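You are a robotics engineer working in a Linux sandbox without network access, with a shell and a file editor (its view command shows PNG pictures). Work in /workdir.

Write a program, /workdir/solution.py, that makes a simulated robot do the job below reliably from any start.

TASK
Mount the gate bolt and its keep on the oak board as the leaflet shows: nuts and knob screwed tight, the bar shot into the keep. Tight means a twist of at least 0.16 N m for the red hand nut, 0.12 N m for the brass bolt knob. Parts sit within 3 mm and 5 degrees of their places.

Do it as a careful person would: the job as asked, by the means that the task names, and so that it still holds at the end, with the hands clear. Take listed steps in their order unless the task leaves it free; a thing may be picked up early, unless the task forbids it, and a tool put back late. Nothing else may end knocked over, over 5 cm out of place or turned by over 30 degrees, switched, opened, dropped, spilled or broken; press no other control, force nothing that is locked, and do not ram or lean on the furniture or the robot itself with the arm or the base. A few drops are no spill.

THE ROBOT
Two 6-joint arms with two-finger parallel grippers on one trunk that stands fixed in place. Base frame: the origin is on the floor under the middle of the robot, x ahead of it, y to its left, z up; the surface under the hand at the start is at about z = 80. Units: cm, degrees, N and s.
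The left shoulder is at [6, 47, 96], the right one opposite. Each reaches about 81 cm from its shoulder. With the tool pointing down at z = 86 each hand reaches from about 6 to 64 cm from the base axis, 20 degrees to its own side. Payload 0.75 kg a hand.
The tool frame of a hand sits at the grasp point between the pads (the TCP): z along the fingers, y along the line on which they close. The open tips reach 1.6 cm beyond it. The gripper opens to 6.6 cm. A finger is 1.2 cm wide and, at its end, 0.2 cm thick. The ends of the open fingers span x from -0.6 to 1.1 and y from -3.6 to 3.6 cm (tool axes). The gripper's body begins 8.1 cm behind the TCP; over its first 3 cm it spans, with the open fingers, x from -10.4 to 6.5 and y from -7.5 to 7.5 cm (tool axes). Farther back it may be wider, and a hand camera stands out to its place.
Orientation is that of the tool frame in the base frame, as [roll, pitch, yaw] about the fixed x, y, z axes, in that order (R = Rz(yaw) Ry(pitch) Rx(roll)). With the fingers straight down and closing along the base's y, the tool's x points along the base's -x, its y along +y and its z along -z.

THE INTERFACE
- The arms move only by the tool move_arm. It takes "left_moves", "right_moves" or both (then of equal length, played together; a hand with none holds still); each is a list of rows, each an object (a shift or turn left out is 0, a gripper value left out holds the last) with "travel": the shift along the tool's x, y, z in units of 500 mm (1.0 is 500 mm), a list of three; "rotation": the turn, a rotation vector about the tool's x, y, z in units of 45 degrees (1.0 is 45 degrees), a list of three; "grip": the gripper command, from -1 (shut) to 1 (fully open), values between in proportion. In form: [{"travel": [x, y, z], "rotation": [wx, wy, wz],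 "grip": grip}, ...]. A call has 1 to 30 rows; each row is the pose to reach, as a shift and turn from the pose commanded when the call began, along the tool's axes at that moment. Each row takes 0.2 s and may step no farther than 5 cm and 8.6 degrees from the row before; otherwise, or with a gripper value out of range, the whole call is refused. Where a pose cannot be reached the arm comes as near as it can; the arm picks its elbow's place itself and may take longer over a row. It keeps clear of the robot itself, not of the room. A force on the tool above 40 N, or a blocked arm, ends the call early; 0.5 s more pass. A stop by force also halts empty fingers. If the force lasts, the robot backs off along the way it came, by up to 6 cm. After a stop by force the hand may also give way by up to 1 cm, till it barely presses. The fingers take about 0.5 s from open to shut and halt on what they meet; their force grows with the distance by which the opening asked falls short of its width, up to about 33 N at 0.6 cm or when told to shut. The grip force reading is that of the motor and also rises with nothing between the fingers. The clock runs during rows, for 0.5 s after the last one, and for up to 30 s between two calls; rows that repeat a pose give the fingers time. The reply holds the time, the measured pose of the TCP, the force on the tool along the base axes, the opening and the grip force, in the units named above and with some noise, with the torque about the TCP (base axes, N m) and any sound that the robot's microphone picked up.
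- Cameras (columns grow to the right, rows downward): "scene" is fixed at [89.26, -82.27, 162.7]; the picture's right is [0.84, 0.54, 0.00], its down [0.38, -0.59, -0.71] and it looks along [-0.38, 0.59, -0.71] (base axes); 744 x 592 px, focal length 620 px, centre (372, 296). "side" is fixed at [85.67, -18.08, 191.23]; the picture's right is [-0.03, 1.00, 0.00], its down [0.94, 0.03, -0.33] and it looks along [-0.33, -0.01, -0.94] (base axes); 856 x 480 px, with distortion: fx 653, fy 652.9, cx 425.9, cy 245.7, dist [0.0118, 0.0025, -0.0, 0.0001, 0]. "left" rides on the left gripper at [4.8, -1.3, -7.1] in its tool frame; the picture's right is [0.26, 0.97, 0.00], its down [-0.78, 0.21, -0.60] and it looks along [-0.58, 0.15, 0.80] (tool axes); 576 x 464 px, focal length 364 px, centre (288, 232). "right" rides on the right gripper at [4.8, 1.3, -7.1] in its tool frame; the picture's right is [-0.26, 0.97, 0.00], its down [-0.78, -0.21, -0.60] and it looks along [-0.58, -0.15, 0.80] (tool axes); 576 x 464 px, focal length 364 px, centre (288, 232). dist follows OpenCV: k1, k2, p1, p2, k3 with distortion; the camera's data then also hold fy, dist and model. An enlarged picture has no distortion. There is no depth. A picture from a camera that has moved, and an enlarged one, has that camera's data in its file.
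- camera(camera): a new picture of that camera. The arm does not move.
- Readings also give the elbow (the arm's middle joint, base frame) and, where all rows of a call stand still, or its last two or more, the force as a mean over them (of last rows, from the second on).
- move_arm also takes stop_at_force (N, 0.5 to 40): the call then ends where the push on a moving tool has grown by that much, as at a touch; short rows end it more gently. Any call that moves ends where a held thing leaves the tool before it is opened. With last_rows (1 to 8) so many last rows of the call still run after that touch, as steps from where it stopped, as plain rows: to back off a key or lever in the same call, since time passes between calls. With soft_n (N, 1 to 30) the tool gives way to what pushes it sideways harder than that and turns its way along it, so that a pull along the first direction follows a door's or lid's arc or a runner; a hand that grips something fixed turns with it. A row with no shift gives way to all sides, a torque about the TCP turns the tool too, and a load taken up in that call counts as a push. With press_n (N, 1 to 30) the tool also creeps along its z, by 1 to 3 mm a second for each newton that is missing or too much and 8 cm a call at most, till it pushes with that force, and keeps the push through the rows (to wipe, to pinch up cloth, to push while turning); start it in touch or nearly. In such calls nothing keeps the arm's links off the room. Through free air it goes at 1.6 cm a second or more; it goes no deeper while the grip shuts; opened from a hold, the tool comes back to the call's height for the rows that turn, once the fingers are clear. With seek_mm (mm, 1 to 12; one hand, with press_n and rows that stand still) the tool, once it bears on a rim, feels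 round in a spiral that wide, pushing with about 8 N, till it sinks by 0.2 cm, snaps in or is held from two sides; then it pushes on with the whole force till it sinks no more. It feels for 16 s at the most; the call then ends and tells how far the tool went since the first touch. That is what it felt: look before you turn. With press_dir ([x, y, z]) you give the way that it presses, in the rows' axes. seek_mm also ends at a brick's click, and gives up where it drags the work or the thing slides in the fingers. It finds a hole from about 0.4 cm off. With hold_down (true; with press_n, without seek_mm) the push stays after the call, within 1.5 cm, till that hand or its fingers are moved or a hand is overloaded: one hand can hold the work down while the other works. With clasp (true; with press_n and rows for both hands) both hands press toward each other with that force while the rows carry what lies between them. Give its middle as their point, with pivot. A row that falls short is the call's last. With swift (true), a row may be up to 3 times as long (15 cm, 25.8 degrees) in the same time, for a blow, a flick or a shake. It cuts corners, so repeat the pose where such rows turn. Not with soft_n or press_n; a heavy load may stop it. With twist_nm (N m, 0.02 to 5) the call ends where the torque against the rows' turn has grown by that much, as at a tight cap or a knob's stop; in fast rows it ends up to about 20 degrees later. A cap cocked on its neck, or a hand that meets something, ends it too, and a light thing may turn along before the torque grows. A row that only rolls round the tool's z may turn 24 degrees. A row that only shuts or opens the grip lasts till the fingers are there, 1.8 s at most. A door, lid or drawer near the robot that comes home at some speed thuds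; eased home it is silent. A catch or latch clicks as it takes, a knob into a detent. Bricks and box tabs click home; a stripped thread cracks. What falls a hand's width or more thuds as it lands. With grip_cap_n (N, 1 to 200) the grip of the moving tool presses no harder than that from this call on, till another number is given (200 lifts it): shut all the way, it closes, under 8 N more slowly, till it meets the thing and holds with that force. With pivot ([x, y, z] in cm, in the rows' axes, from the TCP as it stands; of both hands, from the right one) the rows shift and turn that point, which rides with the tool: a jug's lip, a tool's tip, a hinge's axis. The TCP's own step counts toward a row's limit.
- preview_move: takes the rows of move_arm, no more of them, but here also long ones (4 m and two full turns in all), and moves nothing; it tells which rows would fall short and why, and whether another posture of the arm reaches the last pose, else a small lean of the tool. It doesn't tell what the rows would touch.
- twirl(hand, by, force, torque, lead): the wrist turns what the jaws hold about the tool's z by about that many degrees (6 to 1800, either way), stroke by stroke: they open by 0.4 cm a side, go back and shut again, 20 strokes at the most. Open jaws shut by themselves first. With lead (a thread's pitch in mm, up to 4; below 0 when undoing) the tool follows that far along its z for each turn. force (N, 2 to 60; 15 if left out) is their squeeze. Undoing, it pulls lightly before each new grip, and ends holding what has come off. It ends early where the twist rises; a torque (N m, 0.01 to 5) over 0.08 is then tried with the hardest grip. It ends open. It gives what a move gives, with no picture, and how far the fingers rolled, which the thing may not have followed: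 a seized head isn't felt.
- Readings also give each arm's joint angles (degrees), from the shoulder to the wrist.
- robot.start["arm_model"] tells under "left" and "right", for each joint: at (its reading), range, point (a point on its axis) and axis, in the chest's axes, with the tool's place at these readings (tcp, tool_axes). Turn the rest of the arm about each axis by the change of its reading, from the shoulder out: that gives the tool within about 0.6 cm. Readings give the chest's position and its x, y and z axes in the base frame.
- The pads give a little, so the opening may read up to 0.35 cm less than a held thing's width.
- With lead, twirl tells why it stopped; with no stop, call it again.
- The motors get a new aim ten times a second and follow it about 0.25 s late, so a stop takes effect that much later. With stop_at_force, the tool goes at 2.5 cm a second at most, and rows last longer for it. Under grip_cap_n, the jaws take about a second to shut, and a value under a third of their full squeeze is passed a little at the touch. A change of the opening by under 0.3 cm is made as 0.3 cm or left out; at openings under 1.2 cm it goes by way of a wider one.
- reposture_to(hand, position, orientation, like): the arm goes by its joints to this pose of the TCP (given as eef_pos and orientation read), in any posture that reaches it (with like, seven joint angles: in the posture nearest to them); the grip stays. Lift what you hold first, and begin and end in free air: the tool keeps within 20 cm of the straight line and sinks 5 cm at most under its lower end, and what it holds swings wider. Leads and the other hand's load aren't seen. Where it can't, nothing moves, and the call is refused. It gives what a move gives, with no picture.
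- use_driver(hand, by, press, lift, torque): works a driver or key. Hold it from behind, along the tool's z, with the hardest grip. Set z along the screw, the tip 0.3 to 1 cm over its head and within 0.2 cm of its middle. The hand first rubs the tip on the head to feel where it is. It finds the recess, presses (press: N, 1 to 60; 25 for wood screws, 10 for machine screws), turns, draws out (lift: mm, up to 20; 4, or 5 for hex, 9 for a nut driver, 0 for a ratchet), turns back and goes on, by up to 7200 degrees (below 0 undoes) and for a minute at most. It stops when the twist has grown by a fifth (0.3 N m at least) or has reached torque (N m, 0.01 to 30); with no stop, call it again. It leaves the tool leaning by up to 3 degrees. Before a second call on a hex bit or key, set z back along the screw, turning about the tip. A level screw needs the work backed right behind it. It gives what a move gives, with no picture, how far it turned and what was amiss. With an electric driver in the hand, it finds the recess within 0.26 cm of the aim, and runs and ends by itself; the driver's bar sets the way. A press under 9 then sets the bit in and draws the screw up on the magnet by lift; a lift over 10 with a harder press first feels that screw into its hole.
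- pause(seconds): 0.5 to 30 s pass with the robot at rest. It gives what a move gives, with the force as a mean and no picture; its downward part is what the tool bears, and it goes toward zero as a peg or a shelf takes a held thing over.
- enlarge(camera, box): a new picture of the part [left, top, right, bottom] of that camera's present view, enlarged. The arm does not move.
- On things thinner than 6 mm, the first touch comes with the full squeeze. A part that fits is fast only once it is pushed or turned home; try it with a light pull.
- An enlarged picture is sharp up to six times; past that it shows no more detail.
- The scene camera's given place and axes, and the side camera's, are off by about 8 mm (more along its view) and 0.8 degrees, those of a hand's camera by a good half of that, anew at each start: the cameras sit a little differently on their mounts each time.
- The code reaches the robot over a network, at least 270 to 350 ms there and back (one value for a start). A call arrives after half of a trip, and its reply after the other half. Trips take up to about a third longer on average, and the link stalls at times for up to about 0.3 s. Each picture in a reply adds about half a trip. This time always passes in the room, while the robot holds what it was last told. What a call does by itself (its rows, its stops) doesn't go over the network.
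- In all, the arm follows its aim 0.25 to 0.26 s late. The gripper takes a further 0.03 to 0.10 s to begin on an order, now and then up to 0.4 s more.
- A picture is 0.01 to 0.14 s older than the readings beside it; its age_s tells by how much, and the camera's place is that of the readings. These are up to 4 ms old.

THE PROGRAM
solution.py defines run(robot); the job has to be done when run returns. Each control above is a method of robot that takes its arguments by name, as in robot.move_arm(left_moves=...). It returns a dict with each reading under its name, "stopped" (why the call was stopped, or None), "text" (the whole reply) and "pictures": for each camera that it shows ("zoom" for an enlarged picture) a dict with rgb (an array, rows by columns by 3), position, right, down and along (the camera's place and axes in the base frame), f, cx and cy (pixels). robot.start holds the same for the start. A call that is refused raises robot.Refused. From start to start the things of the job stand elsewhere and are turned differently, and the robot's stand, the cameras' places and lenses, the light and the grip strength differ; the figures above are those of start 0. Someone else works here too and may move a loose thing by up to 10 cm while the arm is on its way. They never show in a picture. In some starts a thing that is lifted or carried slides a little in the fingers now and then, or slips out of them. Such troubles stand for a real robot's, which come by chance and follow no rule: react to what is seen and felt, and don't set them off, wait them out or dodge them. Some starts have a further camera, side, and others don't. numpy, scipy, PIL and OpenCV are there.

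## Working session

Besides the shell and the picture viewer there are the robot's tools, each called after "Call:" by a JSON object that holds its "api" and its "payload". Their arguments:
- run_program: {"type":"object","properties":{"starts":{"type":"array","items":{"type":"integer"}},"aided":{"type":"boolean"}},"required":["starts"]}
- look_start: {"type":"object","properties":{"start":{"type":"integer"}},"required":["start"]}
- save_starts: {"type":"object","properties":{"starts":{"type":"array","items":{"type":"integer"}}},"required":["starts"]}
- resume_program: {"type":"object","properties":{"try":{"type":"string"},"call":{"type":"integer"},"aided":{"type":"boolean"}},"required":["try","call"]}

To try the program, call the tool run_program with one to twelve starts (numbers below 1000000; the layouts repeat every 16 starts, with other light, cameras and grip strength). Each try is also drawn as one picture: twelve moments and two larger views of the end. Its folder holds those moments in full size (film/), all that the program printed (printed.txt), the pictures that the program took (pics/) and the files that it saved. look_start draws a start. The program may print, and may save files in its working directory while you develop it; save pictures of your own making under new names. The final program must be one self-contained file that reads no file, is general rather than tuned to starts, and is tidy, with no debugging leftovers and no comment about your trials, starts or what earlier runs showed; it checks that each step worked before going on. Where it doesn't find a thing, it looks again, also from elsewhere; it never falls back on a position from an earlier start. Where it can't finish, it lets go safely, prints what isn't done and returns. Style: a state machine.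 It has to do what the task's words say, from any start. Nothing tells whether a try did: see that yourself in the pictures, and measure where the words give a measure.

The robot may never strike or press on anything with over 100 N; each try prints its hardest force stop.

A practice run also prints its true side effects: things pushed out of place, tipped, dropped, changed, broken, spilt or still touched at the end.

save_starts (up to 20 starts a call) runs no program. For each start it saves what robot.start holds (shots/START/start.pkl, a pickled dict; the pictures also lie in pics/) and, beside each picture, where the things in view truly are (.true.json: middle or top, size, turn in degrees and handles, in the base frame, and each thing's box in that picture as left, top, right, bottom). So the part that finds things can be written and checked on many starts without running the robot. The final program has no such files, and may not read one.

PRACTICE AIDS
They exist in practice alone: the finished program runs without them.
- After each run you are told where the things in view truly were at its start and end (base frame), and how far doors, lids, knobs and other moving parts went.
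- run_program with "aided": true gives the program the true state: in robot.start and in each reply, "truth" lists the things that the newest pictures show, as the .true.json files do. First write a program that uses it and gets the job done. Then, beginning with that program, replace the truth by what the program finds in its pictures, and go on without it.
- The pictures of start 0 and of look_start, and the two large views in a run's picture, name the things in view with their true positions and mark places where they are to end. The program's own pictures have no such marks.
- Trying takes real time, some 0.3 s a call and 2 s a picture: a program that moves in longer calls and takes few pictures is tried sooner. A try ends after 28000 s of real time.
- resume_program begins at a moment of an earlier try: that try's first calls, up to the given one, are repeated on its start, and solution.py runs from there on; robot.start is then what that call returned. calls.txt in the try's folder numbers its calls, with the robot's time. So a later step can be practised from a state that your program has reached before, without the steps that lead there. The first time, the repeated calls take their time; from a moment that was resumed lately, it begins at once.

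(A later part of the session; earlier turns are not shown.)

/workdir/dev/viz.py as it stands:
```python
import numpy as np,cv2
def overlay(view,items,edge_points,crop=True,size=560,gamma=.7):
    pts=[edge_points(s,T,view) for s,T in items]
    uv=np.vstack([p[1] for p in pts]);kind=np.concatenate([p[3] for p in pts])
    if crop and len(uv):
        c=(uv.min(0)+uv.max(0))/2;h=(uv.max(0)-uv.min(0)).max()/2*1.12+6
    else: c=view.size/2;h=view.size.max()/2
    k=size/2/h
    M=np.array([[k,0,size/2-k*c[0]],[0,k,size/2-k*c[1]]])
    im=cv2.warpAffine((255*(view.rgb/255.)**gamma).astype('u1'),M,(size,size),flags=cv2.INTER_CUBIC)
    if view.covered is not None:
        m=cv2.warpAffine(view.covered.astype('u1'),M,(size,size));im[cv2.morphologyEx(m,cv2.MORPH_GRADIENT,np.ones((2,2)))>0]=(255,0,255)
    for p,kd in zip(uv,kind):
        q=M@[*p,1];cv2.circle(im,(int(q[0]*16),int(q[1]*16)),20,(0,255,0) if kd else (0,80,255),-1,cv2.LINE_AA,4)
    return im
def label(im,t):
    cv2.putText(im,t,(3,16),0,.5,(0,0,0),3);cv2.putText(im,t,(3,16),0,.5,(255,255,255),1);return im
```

```bash
cd /workdir; ls; ls dev dev/src; wc -l dev/src/*.py; cat solution.py; cat dev/dev.py; cat dev/build.sh
```

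```text
dev
pics
runs
shots
solution.py
start0
dev:
__pycache__
arm0.py
base0.py
bench
build.sh
data.py
dev.py
expl.py
geo.py
kin.py
lay.py
lead.py
mont.py
ov.py
pics.py
rec.py
sfm.py
sfm2.py
shape.py
shapefit.py
sol.py
src
viz.py

dev/src:
10_geo.py
20_shape.py
30_arm.py
40_calib.py
50_find.py
60_plan.py
70_hands.py
80_job.py
  151 dev/src/10_geo.py
  344 dev/src/20_shape.py
  248 dev/src/30_arm.py
   89 dev/src/40_calib.py
  310 dev/src/50_find.py
  327 dev/src/60_plan.py
  202 dev/src/70_hands.py
  391 dev/src/80_job.py
 2062 total
import sys;sys.path.insert(0,'/workdir/dev')
from dev import *
def prep(job,R):
    H,B=job.hands,job.bench;arm=H.arms[1];thing=[t for t in B.loose if t.kind is PLATE][0];home=thing.T.copy();home[2,3]=80.95
    for name,tips,w,o,lean in (('edge0',(0,0,-.1),5.8,6.6,0),('edge0deep',(0,0,-.4),5.8,6.6,0),('edge10',(0,0,-.1),5.8,6.6,10),('edge20',(0,0,-.3),5.8,6.6,-20),('edge30',(0,0,-.3),5.8,6.6,-30),('guide',(4.7,0,.5),1.94,3.6,0),('guide20',(4.7,0,.5),1.94,3.6,-20),('edge10',(0,0,-.1),5.8,6.6,-10)):
        gs=[g for g in grips(CARRY,tips,-Z,Y,w,o,leans=(abs(lean),))]
        picks=[Pick(arm,thing,s,g) for s in ABOUT for g in gs];room=Room([])
        p=min(picks,key=lambda p:stretch(arm,thing.T@p.T)+99*(arm.chain.solve(thing.T@p.T) is None)+(p.grip is not gs[0 if lean<0 else -1])*3)
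        try:
            arm.jaws(6.6);H.travel(arm,thing.T@p.T@shift(0,0,-6));v=arm.look(thing.corners,2.5);T,sh=identify(PLATE,[thing.T],[v]);thing.T=alike(PLATE,T,thing.T)
            arm.jaws(o);H.grasp(arm,thing,p,v,True);B.loose.remove(thing);F=arm.reply['left_ft_force'];h0=arm.held.T.copy()
            arm.slide_to(shift(0,0,2)@arm.T,.8);H.sight_held(arm);h1=arm.held.T.copy()
            T=arm.T;arm.slide_to(shift(-2,3,1)@T,2.4);arm.slide_to(T,2.4);R.pause(seconds=10);H.sight_held(arm);h2=arm.held.T
            print(name,'ok',F,'origin in tool',(h1@[*tips[:2],0,1])[:3],'slip',difference(h1,h0),difference(h2,h1))
            H.set_down(arm,pose(swing(thing.T[:3,2],Z)@thing.T[:3,:3],home[:3,3]));thing=B.loose[-1]
        except Setback as e:
            print(name,str(e)[:70]);arm.held=None;arm.jaws(6.6);H.back_off(arm,3)
            if thing not in B.loose:B.loose.append(thing)
    job.state=State.DONE
run=runner(('017_start32',65),prepare=prep)
"""development wrapper: trace, overlays, snapshots"""
import sys,os,pickle,time,traceback,io
sys.path.insert(0,'/workdir/dev')
import cv2;cv2.setNumThreads(1)
import sol,numpy as np
from sol import *
from viz import overlay,label
np.set_printoptions(precision=2,suppress=True,linewidth=200)
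class G:n=0;clock=0;job=None;truth=None;fits=[];f=None;ov=0
def log(*a):G.f.write(f'[{G.n} {G.clock:.0f}s] '+' '.join(str(x) for x in a)+'\n');G.f.flush()
class Rob:
    def __init__(s,robot):s.robot=robot;s.start=robot.start;s.Refused=robot.Refused;s.calls=open('moves.txt','w')
    def __getattr__(s,name):
        def call(**kw):
            try:r=getattr(s.robot,name)(**kw)
            except s.Refused as e:log('REFUSED',e);raise
            G.n+=1;G.clock=r.get('clock',G.clock)
            if r.get('truth'):G.truth=r['truth']
            if r.get('stopped'):log('STOP',r['stopped'])
            if name=='move_arm':
                sd='left' if 'left_moves' in kw else 'right';t=r['text']
                s.calls.write(f"{G.n} {G.clock} {sd[0]} rows{len(kw[sd+'_moves'])} p{r[sd+'_eef_pos']} F{r[sd+'_ft_force']} M{r[sd+'_moment']} w{r[sd+'_grip_width']} f{r[sd+'_finger_force']}\n");s.calls.flush()
                for l in t.split('\n'):
                    if any(w in l.lower() for w in('sound','heard','thud','crack','click','short','itself')):log('TEXT',l[:200])
            return r
        return call
REG={}
for k in (OAK,TRAY,LEAFLET,PLATE,KEEP,BAR,NUT,KNOB):REG['k'+k.name]=k
for s in STEPS:REG['s'+s.name]=s
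def snap(job):
    ids={id(v):k for k,v in REG.items()}
    class P(pickle.Pickler):
        def persistent_id(s,o):
            if isinstance(o,Rob):return 'robot'
            if isinstance(o,np.ndarray) and o.ndim==3 and o.dtype=='u1':return 'rgb'
            return ids.get(id(o))
    for a in job.hands.arms:a.reply={k:v for k,v in a.reply.items() if k not in('pictures','truth')}
    import gzip
    with gzip.open(f'snap/{G.n}.pkl.gz','wb',1) as f:P(f).dump(job)
def unsnap(path,robot):
    import gzip
    class U(pickle.Unpickler):
        def persistent_load(s,k):return robot if k=='robot' else None if k=='rgb' else REG[k]
    return U(gzip.open(path,'rb')).load()
FIT=sol.fit
def fit_(sights,T,*a,**k):
    r=FIT(sights,T,*a,**k)
    if G.fits is not None:G.fits.append((sights,r,T))
    return r
sol.fit=fit_
def show(name,best=False):
    if not G.fits:return ''
    sights,(T,share),T0=max(G.fits,key=lambda f:f[1][1]) if best else G.fits[-1]
    try:
        im=np.hstack([overlay(v,[(s,T)],edge_points,crop=False,size=480) for s,v in sights[-2:]])
        cv2.imwrite(f'ov/{G.n:04d}_{name}.jpg',label(im,f'{G.n} {name} {share:.2f}')[...,::-1],[1,82])
    except Exception as e:log('ov fail',e)
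    d=inv(T0)@T
    return f'share {share:.2f} d{d[:3,3]} {rotvec(d[:3,:3])}'
def wrap(owner,name,after,fits=False):
    f=getattr(owner,name)
    def g(*a,**k):
        if fits:G.fits=[]
        r='FAIL'
        try:r=f(*a,**k);return r
        finally:
            try:log(name,after(a,k,r))
            except Exception as e:log(name,'log fail',repr(e))
            if fits:G.fits=None
    setattr(owner,name,g)
def brief(T):return f'{T[:3,3]} z{T[:3,2]} yaw{angle_about(Z,X,T[:3,0]):.1f}'
wrap(Hands,'sight_oak',lambda a,k,r:show('oak',True)+' '+brief(a[0].bench.oak.T),True)
wrap(Hands,'sight_held',lambda a,k,r:show('held',True)+f' w{a[1].width} nominal {a[1].held.T[:3,3]}',True)
wrap(Hands,'grasp',lambda a,k,r:show('grasp')+f' w{a[1].width}',True)
wrap(Bench,'refit',lambda a,k,r:a[1]+' '+show('refit')+' '+brief(a[0].mounted[a[1]].T),True)
wrap(Hands,'close_in',lambda a,k,r:f'miss {a[1].miss(a[2],PAD)} w{a[1].width}')
wrap(Hands,'wind',lambda a,k,r:f'{r} {a[3][-1]:.0f} twist {a[1].twist:.3f} q5 {a[1].q[5]:.0f}')
wrap(Hands,'lower',lambda a,k,r:f'{r} part-goal {difference(a[1].T@a[1].held.T,a[2])} entry {a[3]}')
wrap(Hands,'travel',lambda a,k,r:f'{a[1].side} to {a[2][:3,3]} lean {angle(a[2][:3,2],-Z):.0f} miss {a[1].miss(a[2])[:3]} q {a[1].q.round()}')
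wrap(Arm,'settle',lambda a,k,r:f'{r}' if r=='FAIL' else f'{r:.3f} miss {a[0].miss(a[1],a[2])}')
wrap(Planner,'fetch',lambda a,k,r:r and f'{r.arm.side} {r.grip.use} cost {r.cost:.1f} thing {brief(r.thing.T)} spot {None if r.spot is None else r.spot[:3,3]}')
def bench_log(a,k,r):
    B=a[0];return f'missed {[m.name for m in r]} oak {B.oak and brief(B.oak.T)} '+' '.join(f'\n      {t.kind.name} {brief(t.T)}' for t in B.loose)
wrap(Bench,'survey',bench_log)
wrap(sol,'measure_joints',lambda a,k,r:f'{r} {[x.offsets for x in a[0]]}')
FOL=Arm.follow
def follow_(a,path,learn=True,**k):
    q0=a.q;r=FOL(a,path,learn,**k)
    with open('lead.txt','a') as f:f.write(' '.join(f'{x:.4f}' for x in np.r_[G.n,a.sign,learn and not r,a.held.kind.weight if a.held else 0,a.aim-a.read,a.heading,path[-1]-q0,path[-1]-a.q,a.chain.slopes(a.q)[2],a.q,len(path)])+'\n')
    return r
Arm.follow=follow_
IDF=sol.identify
def identify_(kind,poses,views):
    if len(views)>1:return IDF(kind,poses,views)
    T,share=IDF(kind,poses,views);G.fits=[([(kind.shape,views[0])],(T,share),poses[0])];log('identify',kind.name,show('first'));G.fits=None;return T,share
sol.identify=identify_
def runner(resume=None,until=None,prepare=None,limit=3000):
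    def run(robot):
        G.f=open('trace.txt','w');G.fits=None;os.makedirs('snap',exist_ok=True);os.makedirs('ov',exist_ok=True);R=Rob(robot)
        if resume:G.n=resume[1];job=unsnap(f'/workdir/runs/{resume[0]}/snap/{resume[1]}.pkl.gz',R)
        else:job=Job(R)
        G.job=job
        for a in job.hands.arms:
            if not hasattr(a,'sag'):a.sag=np.zeros(6)
        if prepare:prepare(job,R)
        P=print
        def pr(*a):
            log('PRINT',*a)
            if not str(a[0]).endswith(': done'):P(f'[{G.n}]',*a)
        sol.print=pr
        try:
            while job.state is not State.DONE and G.clock<limit:
                if until and until(job):break
                log('=====',job.state.name,job.step.name,f'cpu {time.process_time():.0f}')
                if G.n and job.state not in(State.SCREW,):snap(job)
                job.advance()
        except Exception:log(traceback.format_exc());P(traceback.format_exc()[-700:])
        P(f'end {G.clock:.0f}s todo {len(job.todo)}')
    return run
cd /workdir/dev; cat src/*.py > sol.py; python -c "import sol"
```

```bash
cd /workdir; cat dev/src/10_geo.py dev/src/20_shape.py
```

```text
import functools
import itertools
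from dataclasses import dataclass, replace
from enum import Enum, auto

import cv2
import numpy as np
from scipy.spatial.transform import Rotation

TABLE = 80.0
X, Y, Z = np.eye(3)


# ---------------------------------------------------------------- poses and pictures (cm, degrees)

def rot(vector):
    return cv2.Rodrigues(np.radians(np.asarray(vector, float)))[0]


def rotvec(R):
    return np.degrees(Rotation.from_matrix(R).as_rotvec())


def unit(v):
    return v / (np.linalg.norm(v, axis=-1, keepdims=True) + 1e-12)


def angle(a, b):
    return np.degrees(np.arccos(np.clip(unit(a) @ unit(b), -1, 1)))


def angle_about(axis, a, b):
    return np.degrees(np.arctan2(axis @ np.cross(a, b), a @ b - (a @ axis) * (b @ axis)))


def swing(a, b):
    """The least turn that takes the direction a to b."""
    axis = np.cross(a, b)
    return rot(unit(axis if np.linalg.norm(axis) > 1e-6 else np.cross(a, [0.6, 0.8, 0.01])) * angle(a, b))


def wrapped(degrees):
    return (degrees + 180) % 360 - 180


def ramp(x, low, high):
    return np.clip((x - low) / (high - low), 0, 1)


def pose(R=None, p=(0, 0, 0)):
    T = np.eye(4)
    if R is not None:
        T[:3, :3] = R
    T[:3, 3] = p
    return T


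def shift(*p):
    return pose(None, np.ravel(p))


def turn(vector):
    return pose(rot(vector))


def inv(T):
    return pose(T[:3, :3].T, -T[:3, :3].T @ T[:3, 3])


def apply(T, P):
    return np.asarray(P, float) @ T[:3, :3].T + T[:3, 3]


def nudged(T, x):
    return T @ pose(rot(x[3:]), x[:3])


def difference(A, B):
    """The shift and the turn from pose B to pose A, along the base axes."""
    return np.r_[A[:3, 3] - B[:3, 3], rotvec(A[:3, :3] @ B[:3, :3].T)]


def between(A, B, t):
    d = difference(B, A) * t
    return pose(rot(d[3:]) @ A[:3, :3], A[:3, 3] + d[:3])


def squared_up(columns):
    u, _, v = np.linalg.svd(np.stack(columns, 1))
    return u @ v


DOWN = turn(180 * Y)


def pointing_down(p, yaw=0.0):
    """A tool pose with the fingers down; at yaw 0 the hand's camera looks away from the robot."""
    return pose(rot(yaw * Z), p) @ DOWN


class View:
    """A picture and the pose of the camera that took it."""

    def __init__(self, picture):
        self.rgb = picture["rgb"]
        self.given = pose(squared_up([picture[k] for k in ("right", "down", "along")]), picture["position"])
        self.T = self.given
        self.f, self.c = picture["f"], np.array([picture["cx"], picture["cy"]]) - 0.5
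        self.size = np.array(self.rgb.shape[1::-1])
        self.covered = np.zeros(self.rgb.shape[:2], bool)
        self.colours = {}

    def sample(self, uv, blur=0.7):
        """The picture's colours at a grid of points, blurred by that many pixels."""
        low = np.clip(uv.min((0, 1)) - 3 * blur - 2, 0, self.size - 2).astype(int)
        high = np.clip(uv.max((0, 1)) + 3 * blur + 3, low + 2, self.size).astype(int)
        patch = cv2.GaussianBlur(self.rgb[low[1]:high[1], low[0]:high[0]].astype("f4"), (0, 0), blur)
        return cv2.remap(patch, (uv - low).astype("f4"), None, cv2.INTER_LINEAR, borderMode=cv2.BORDER_REPLICATE)

    def depth(self, P):
        return (np.asarray(P, float) - self.T[:3, 3]) @ self.T[:3, 2]

    def project(self, P):
        Q = (np.asarray(P, float) - self.T[:3, 3]) @ self.T[:3, :3]
        return Q[..., :2] / np.maximum(Q[..., 2:], 1e-3) * self.f + self.c

    def shows(self, P):
        uv = self.project(P)
        ij = np.clip(np.round(uv), 0, self.size - 1).astype(int)
        within = (self.depth(P) > 2) & (uv > 2).all(-1) & (uv < self.size - 3).all(-1)
        return within & ~self.covered[ij[..., 1], ij[..., 0]]

    def rays(self, uv):
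        xy = (np.asarray(uv, float) - self.c) / self.f
        return np.concatenate([xy, np.ones_like(xy[..., :1])], -1) @ self.T[:3, :3].T

    def on_level(self, uv, z):
        d = self.rays(uv)
        return self.T[:3, 3] + d * ((z - self.T[2, 3]) / np.minimum(d[..., 2:], -1e-3))

    def cover(self, P, margin=0):
        """Marks the hull of these points as hiding what lies behind it."""
        P = np.asarray(P, float)
        uv = self.project(P[self.depth(P) > 0.5])
        if len(uv) > 2:
            mask = np.zeros(self.covered.shape, "u1")
            hull = cv2.convexHull(np.clip(uv, -20000, 20000).astype("i4"))
            cv2.fillConvexPoly(mask, hull, 1)
            if margin >= 1:
                cv2.polylines(mask, [hull], True, 1, int(2 * margin))
            self.covered |= mask > 0


# ---------------------------------------------------------------- shapes, and fitting them to pictures

# A material is told from its surroundings by one mix of R, G and B that is higher inside it.
ANY, BLACK, RED, STEEL, SHADE = range(5)
SIGHT_LINE = np.r_[0.1:1:0.1, 1:4.5:0.2][:, None]
MIX = np.array([[0, 0, 0], [-1, 0, 0.6], [1, -2, 1], [-0.35, 0, 1], [-0.6, -0.3, 0]], float)


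class Shape:
    """The edges of a rigid thing, with enough of its volume to tell which of them a camera sees."""

    def __init__(self, step):
        self.step, self.rows, self.limbs, self.boxes, self.rounds = step, [], [], [], []

    def edge(self, a, b, n1, n2, kind=ANY, smooth=False, weight=1.0, face=False):
        a, b = np.array(a, float), np.array(b, float)
        length = np.linalg.norm(b - a)
        count = max(1, round(length / self.step))
        weight *= min(1.0, length / self.step)
        for t in (np.arange(count) + 0.5) / count:
            self.rows.append([*(a + t * (b - a)), *((b - a) / length), *n1, *n2, kind, smooth, weight, face])

    def prism(self, outline, lo, hi, kind, axes=(0, 1, 2), weights=(1.0, 1.0), face=False):
        """An anticlockwise outline in the first two axes, drawn out along the third."""
        A = np.eye(3)[list(axes)]
        pts = np.array(outline, float) @ A[:2]
        sides = unit(np.roll(pts, -1, 0) - pts)
        normals = np.cross(sides, A[2])
        for i, a in enumerate(pts):
            b = pts[(i + 1) % len(pts)]
            if weights[0]:
                self.edge(a + lo * A[2], b + lo * A[2], -A[2], normals[i], kind, weight=weights[0])
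            self.edge(a + hi * A[2], b + hi * A[2], A[2], normals[i], kind, weight=weights[1], face=face)
            if weights[0]:
                smooth = normals[i] @ normals[i - 1] > 0.5
                self.edge(a + lo * A[2], a + hi * A[2], normals[i - 1], normals[i], kind, smooth, weights[0])

    def ring(self, centre, r, n1, n2, kind, weight=1.0, count=None, face=False, smooth=False):
        """A circle about z; the normals of the faces that meet in it are given as (outward, up)."""
        count = count or max(12, round(2 * np.pi * r / self.step))
        for t in np.arange(count) * 2 * np.pi / count:
            out, up = np.array([np.cos(t), np.sin(t), 0]), np.array([0, 0, 1.0])
            self.rows.append([*(centre + r * out), -out[1], out[0], 0, *(n1[0] * out + n1[1] * up),
                              *(n2[0] * out + n2[1] * up), kind, smooth, weight, face])

    def lathe(self, xy, profile, kind, weight=1.0, foot=1.0):
        """A turned body; the profile lists (radius, height) from the bottom up."""
        pts = np.array(profile, float)
        sides = unit(np.diff(pts, axis=0))
        normals = np.vstack([[0, -1], sides[:, ::-1] * [1, -1], [0, 1]])
        for i, (r, z) in enumerate(pts):
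            if i or foot:
                self.ring(np.array([*xy, z]), r, normals[i], normals[i + 1], kind, weight * (1 if i else foot),
                          smooth=normals[i] @ normals[i + 1] > 0.9)
        for a, b, n in zip(pts, pts[1:], normals[1:]):
            if b[1] > a[1]:
                self.limbs.append((np.array([*xy, 0.0]), a, b, n, kind, weight))
        self.rounds.append((np.array(xy, float), pts))

    def solid(self, lo, hi):
        self.boxes.append((np.array(lo, float), np.array(hi, float)))

    def inside(self, P, margin=0.03):
        hit = np.zeros(P.shape[:-1], bool)
        for lo, hi in self.boxes:
            hit |= ((P > lo + margin) & (P < hi - margin)).all(-1)
        for xy, pts in self.rounds:
            r = np.interp(P[..., 2], pts[:, 1], pts[:, 0], left=0, right=0)
            hit |= np.hypot(P[..., 0] - xy[0], P[..., 1] - xy[1]) < r - margin
        return hit

    def seen(self, eye):
        """Points of the edges seen from eye: place, tangent, outward direction, material and weight."""
        rows = [np.asarray(self.rows)]
        self.rows = rows[0]
        for origin, a, b, n, kind, weight in self.limbs:
            d = eye - origin
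            reach = (a[0] * n[0] - (d[2] - a[1]) * n[1]) / (n[0] * max(np.hypot(*d[:2]), 1e-6))
            if abs(reach) < 1:
                count = max(1, round(np.linalg.norm(b - a) / min(self.step, 0.2)))
                for t in np.arctan2(d[1], d[0]) + np.arccos(reach) * np.array([1, -1]):
                    B = np.array([[np.cos(t), np.sin(t), 0], [0, 0, 1]])
                    normal, look = n @ B, 0.01 * unit(d - a @ B)
                    rows.append([[*(origin + (a + s * (b - a)) @ B), *(unit(b - a) @ B), *(normal + look),
                                  *(normal - look), kind, 1, weight, 0] for s in (np.arange(count) + 0.5) / count])
        rows = np.vstack(rows)
        to_eye = unit(eye - rows[:, :3])
        f1, f2 = (rows[:, 6:9] * to_eye).sum(1) > 0, (rows[:, 9:12] * to_eye).sum(1) > 0
        keep = (f1 ^ f2) | (f1 & f2 & (rows[:, 13] == 0))
        rows, to_eye, crease, f1 = rows[keep], to_eye[keep], (f1 & f2)[keep], f1[keep]
        line = to_eye[:, None] * SIGHT_LINE
        keep = ~self.inside(rows[:, None, :3] + line).any(1)
        face = (rows[:, 15] > 0) & f1
        inner = ~face & (crease | self.inside(rows[:, None, :3] - line).any(1))
        out = np.where(face[:, None], rows[:, 9:12] - rows[:, 6:9] * (rows[:, 6:9] * rows[:, 9:12]).sum(1)[:, None],
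                       rows[:, 6:9] + rows[:, 9:12])
        kind = np.where(inner, ANY, rows[:, 12]).astype(int)
        weight = rows[:, 14] * np.where(inner, 0.4, 1.0)
        return rows[keep, :3], rows[keep, 3:6], out[keep], kind[keep], weight[keep]


class Group:
    """Shapes at given poses that are fitted as one; screens are further shapes that only hide them."""

    def __init__(self, members, screens=()):
        self.members, self.screens = list(members), list(screens)

    def seen(self, eye):
        found = []
        for i, (shape, T) in enumerate(self.members):
            P, D, out, kind, weight = shape.seen(apply(inv(T), eye))
            P, free = apply(T, P), np.ones(len(P), bool)
            line = P[:, None] + unit(eye - P)[:, None] * SIGHT_LINE
            for other, place in self.members[:i] + self.members[i + 1:] + self.screens:
                free &= ~other.inside(apply(inv(place), line)).any(1)
            found.append([a[free] for a in (P, D @ T[:3, :3].T, out @ T[:3, :3].T, kind, weight)])
        return [np.concatenate(a) for a in zip(*found)]


def rounded(a, b, r):
    turn = np.radians([0, 30, 60, 90])
    return [((a - r) * sx + r * np.cos(t + k * np.pi / 2), (b - r) * sy + r * np.sin(t + k * np.pi / 2))
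            for k, (sx, sy) in enumerate([(1, 1), (-1, 1), (-1, -1), (1, -1)]) for t in turn]


SHEET, GUIDE_TOP, GUIDE_OUT, GUIDE_IN, HOLE_Y, HOLE_R = 0.3, 2.0, 0.97, 0.73, 2.0, 0.36


def fitting(half, guides, holes):
    """The bolt plate or the keep: a sheet with holes, under square guides that run along x."""
    s = Shape(0.25)
    s.prism(rounded(half, 2.9, 0.4), 0, SHEET, BLACK, weights=(0.7, 1.0))
    s.solid([-half + 0.05, -2.85, 0], [half - 0.05, 2.85, SHEET])
    o, i, top, roof = GUIDE_OUT, GUIDE_IN, GUIDE_TOP, GUIDE_TOP - GUIDE_OUT + GUIDE_IN
    arch = [(i, SHEET), (o, SHEET), (o, top - 0.2), (o - 0.06, top - 0.06), (o - 0.2, top), (0.2 - o, top),
            (0.06 - o, top - 0.06), (-o, top - 0.2), (-o, SHEET), (-i, SHEET), (-i, roof), (i, roof)]
    for x in guides:
        s.prism(arch, x - 1, x + 1, BLACK, axes=(1, 2, 0))
        s.solid([x - 1, 0.05 - o, roof], [x + 1, o - 0.05, top])
        s.solid([x - 1, i, 0], [x + 1, o, top - 0.1])
        s.solid([x - 1, -o, 0], [x + 1, -i, top - 0.1])
    for x, y in holes:
        s.ring(np.array([x, y, SHEET]), HOLE_R, (0, 1), (-1, 0), ANY, 1.2)
    return s


OAK_TOP, STUD_TOP, PLATE_X, KEEP_X = 3.5, 1.3, -2.15, 6.7
STUDS = [(PLATE_X - 1, 2), (PLATE_X + 1, -2), (KEEP_X, -2)]
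TRAY_STANDS = [((x - a, y - b, 0), (x + a, y + b, 0.85)) for x, y, a, b in (
    (-12, -4.8, 0.35, 1.5), (-2, -4.8, 0.35, 1.5), (-13, 3.1, 0.35, 2.6), (-5, 3.1, 0.35, 2.6), (6.9, -3.3, 1.7, 1.5),
    (2.5, 5, 0.25, 0.25), (8.25, 5, 0.25, 0.25), (14, 5, 0.25, 0.25))]
LEAFLET_PANEL, LEAFLET_SLOPE = 30.0, rot(-28 * X)


def stud(s, xy, top=STUD_TOP, weight=2.0):
    s.lathe(xy, [(0.3, 0), (0.3, top - 0.12), (0.2, top)], STEEL, weight, foot=0.3)


def oak_board():
    s = Shape(0.4)
    for a, b in ((-10.5, 4.55), (5.05, 10.5)):
        s.solid([a, -5, -OAK_TOP], [b, 5, 0])
        for y in (-5, 5):
            s.edge((a, y, 0), (b, y, 0), (0, 0, 1), (0, y / 5, 0))
    for x, side, kind in ((-10.5, -1, ANY), (10.5, 1, ANY), (4.55, 1, ANY), (5.05, -1, ANY)):
        s.edge((x, -5, 0), (x, 5, 0), (0, 0, 1), (side, 0, 0), kind)
    for xy in STUDS:
        stud(s, xy)
    stud(s, (KEEP_X, 2), 1.0)
    return s


def hand_nut():
    s = Shape(0.15)
    s.lathe((0, 0), [(0.65, 0), (0.65, 1.8), (1.19, 1.8), (1.19, 2.8)], RED, foot=0.7)
    s.ring(np.array([0, 0, 2.8]), 0.32, (0, 1), (-1, 0), ANY)
    return s


def knob():
    s = Shape(0.15)
    s.lathe((0, 0), [(0.2, 0), (0.3, 0.12), (0.3, 0.7), (0.55, 0.7), (0.55, 3.0), (1.25, 3.4), (1.25, 4.3),
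                     (1.05, 4.58), (0.6, 4.75), (0.05, 4.8)], ANY)
    return s


def steel_bar(hole):
    s = Shape(0.3)
    h = 0.65
    for k in range(4):
        R = rot([90 * k, 0, 0])
        up, side = R @ [0, 0, 1.0], R @ [0, 1.0, 0]
        s.edge(R @ [-8.2, h, h], R @ [8.2, h, h], up, side, ANY)
        for e in (-1, 1):
            slope = unit(up * 0.3 + [0.15 * e, 0, 0])
            s.edge(R @ [8.5 * e, -0.5, 0.5], R @ [8.5 * e, 0.5, 0.5], slope, (e, 0, 0), ANY, weight=3)
    if hole:
        s.ring(h * Z, 0.32, (0, 1), (-1, 0), ANY, 4.0, count=16)
    s.solid([-8.4, -h, -h], [8.4, h, h])
    return s


def parts_board():
    s = Shape(0.6)
    s.prism([(16.5, 8.5), (-16.5, 8.5), (-16.5, -8.5), (16.5, -8.5)], -0.9, 0, ANY, weights=(0, 1.0))
    for lo, hi in TRAY_STANDS:
        s.prism([hi[:2], (lo[0], hi[1]), lo[:2], (hi[0], lo[1])], 0, hi[2], ANY, weights=(0, 2.0))
    return s


def leaflet():
    s = Shape(0.8)
    foot, top = np.array([0, -9.65, 0.1]), np.array([0, -9.65, 0]) + LEAFLET_PANEL * LEAFLET_SLOPE[:, 2]
    front = -LEAFLET_SLOPE[:, 1]
    for side in (-1, 1):
        s.edge(foot + 21 * side * X, top + 21 * side * X, front, side * X)
        s.edge((21 * side, -9.65, 0.2), (21 * side, 9.65, 0.2), Z, side * X)
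    s.edge(foot - 21 * X, foot + 21 * X, front, -Z)
    s.edge(top - 21 * X, top + 21 * X, front, Y)
    return s


def candidates(view, uv, normal, kind, span):
    """Looks across each edge point for steps in colour: the best three, as offsets and strengths."""
    step = max(0.5, span / 12)
    s = np.arange(-span - 2 * step, span + 2.01 * step, step)
    along = normal[:, ::-1] * [1, -1]
    grid, side = uv[:, None] + s[:, None] * normal[:, None], along[:, None] * max(1.2, step)
    strips = view.sample(np.hstack([grid - side, grid, grid + side]), max(0.7, 0.7 * step))
    strip = strips.reshape(len(uv), 3, len(s), 3).mean(1)
    change = strip[:, 2:] - strip[:, :-2]
    level = np.sqrt(strip[:, 1:-1].mean(2) + 25)
    plain = np.linalg.norm(change, axis=2) * 0.5
    strength = np.where(kind[:, None] == ANY, plain, -np.einsum("nsc,nc->ns", change, MIX[kind])) / level
    a, b, c = strength[:, :-2], strength[:, 1:-1], strength[:, 2:]
    peak = np.where((b > a) & (b >= c) & (b > 0), b, 0)
    offset = s[2:-2] + step * 0.5 * (a - c) / np.minimum(a - 2 * b + c, -1e-6)
    best = np.argsort(-peak, axis=1)[:, :3]
    peak, offset = np.take_along_axis(peak, best, 1), np.take_along_axis(offset, best, 1)
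    return np.where(peak > 0, offset, 0), peak ** 2 / (peak ** 2 + 0.25) * (peak / (peak[:, :1] + 1e-6)) ** 0.5


def edge_points(shape, T, view):
    P, D, out, kind, weight = shape.seen(apply(inv(T), view.T[:3, 3]))
    W = apply(T, P)
    uv = view.project(W)
    tangent = view.project(W + 0.01 * D @ T[:3, :3].T) - uv
    normal = unit(tangent[:, ::-1] * [1, -1] + 1e-9)
    normal *= np.where((normal * (view.project(W + 0.01 * out @ T[:3, :3].T) - uv)).sum(1) < 0, -1, 1)[:, None]
    depth = view.depth(W)
    weight = weight * np.clip(np.linalg.norm(tangent, axis=1) * depth / view.f / 0.007, 0, 1)
    ok = view.shows(W)
    return P[ok], uv[ok], normal[ok], kind[ok], weight[ok], depth[ok]


NUDGES = [nudged(np.eye(4), 1e-3 * e) for e in np.eye(6)]


def fit(sights, T, sigma, spans, prior=None, frame=np.eye(4)):
    """Moves the pose T until a shape's edges lie on the pictures' edges; sights pairs shapes with views.

    sigma (cm and degrees, at and along a frame in the shape) is how far it may stray from the prior pose,
    and spans are how far the edges are sought in each round. Returns the pose and the share of edges found.
    """
    prior = T if prior is None else prior
    R, p = frame[:3, :3], frame[:3, 3]
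    A = np.block([[R.T, np.radians(np.cross(p, R.T))], [np.zeros((3, 3)), R.T]]) / np.asarray(sigma)[:, None]
    stiff, share = A.T @ A, 0.0
    for span in spans:
        parts = []
        for shape, view in sights:
            P, uv, normal, kind, weight, depth = edge_points(shape, T, view)
            if len(P) < 6:
                continue
            scale = view.f / np.median(depth)
            pixels = max(2.5, span * scale)
            offset, strength = candidates(view, uv, normal, kind, pixels)
            J = np.stack([((view.project(apply(T @ step, P)) - uv) * normal).sum(1) * 1e3 for step in NUDGES], 1)
            noise = np.full(len(P), np.hypot(0.4, 0.012 * scale))
            parts.append((J, offset, strength, weight, np.full(len(P), pixels), noise))
        if not parts:
            return T, 0.0
        J, offset, strength, weight, pixels, noise = (np.concatenate(a) for a in zip(*parts))
        away = inv(T) @ prior
        x0, x = np.r_[away[:3, 3], rotvec(away[:3, :3])], np.zeros(6)
        for width in (0.7, 0.5, 0.4, 0.3, 0.22, 0.16, 0.16):
            tolerance = np.maximum(width * pixels, 1.3 * noise)
            miss = offset - (J @ x)[:, None]
            like = strength * np.exp(-0.5 * (miss / tolerance[:, None]) ** 2)
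            total = like.sum(1) + 1e-9
            w = weight * total / (total + 0.15) / np.maximum(tolerance, noise) ** 2
            H = J.T @ (J * w[:, None]) + stiff
            x = x + np.linalg.solve(H, J.T @ (w * (like * miss).sum(1) / total) + stiff @ (x0 - x))
        T = nudged(T, x)
        near = strength * np.exp(-0.5 * ((offset - (J @ x)[:, None]) / (2.5 * noise[:, None])) ** 2)
        share = near.max(1) @ weight / weight.sum()
    return T, share


def surest(fits):
    return max(fits, key=lambda found: found[1], default=(None, 0.0))


FINGER_TIP = 1.6
PAD = np.array([0.33, 0, FINGER_TIP])  # midway between the fingertips, in the tool's frame


def finger_corners(side, width, length):
    """The four corners of a finger's section at that distance from its tip, in the tool's frame."""
    x0, x1 = -0.163 - 0.367 * length, 0.83 + 0.189 * length
    y0, y1 = width / 2 + 0.1 * length, width / 2 + 0.147 + 0.455 * length
    return np.array([[x, side * y, FINGER_TIP - length] for x, y in ((x0, y0), (x1, y0), (x1, y1), (x0, y1))])


def fingers(width):
    s = Shape(0.12)
    for side in (-1, 1):
        tip, root = finger_corners(side, width, 0), finger_corners(side, width, 4.0)
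        normals = unit(np.cross(np.roll(tip, -1, 0) - tip, tip - root)) * side
        for i in range(4):
            s.edge(tip[i], root[i], normals[i - 1], normals[i], BLACK, weight=0.4)
            s.edge(tip[i], tip[(i + 1) % 4], (0, 0, 1), normals[i], BLACK, weight=2.0)
    return s


@functools.cache
def hand_balls(opening, sign, lengths=(0.45, 1.1, 2, 3.2, 4.5, 6)):
    """The hand's bulk as balls (x, y, z, radius) in the tool's frame."""
    balls = [[*p, 0] for side in (-1, 1) for length in lengths for p in finger_corners(side, opening, length)]
    for side in (-1, 1):
        balls += [[0, side * (opening / 2 + 2.2), -6.5, 2.2], [0, side * 2.8, -9.3, 2.7],
                  [-0.5, side * 5.7, -9.3, 2.2], [0.5, side * 5.7, -9.3, 2.2], [-8.3, side * 0.8, -10.4, 2.9]]
    return np.array(balls + [[-4.5, 0, -11.3, 2.9], [5.5, -1.3 * sign, -7.9, 1.6], [0, 0, -13, 3.7], [0, 0, -17, 3.5]])


def placed(T, balls):
    return np.c_[apply(T, balls[:, :3]), balls[:, 3]]


def apart(a, b):
    """How far each of the balls a is from the nearest of the balls b."""
    return (np.linalg.norm(a[:, None, :3] - b[:, :3], axis=2) - b[:, 3]).min(1) - a[:, 3]
```

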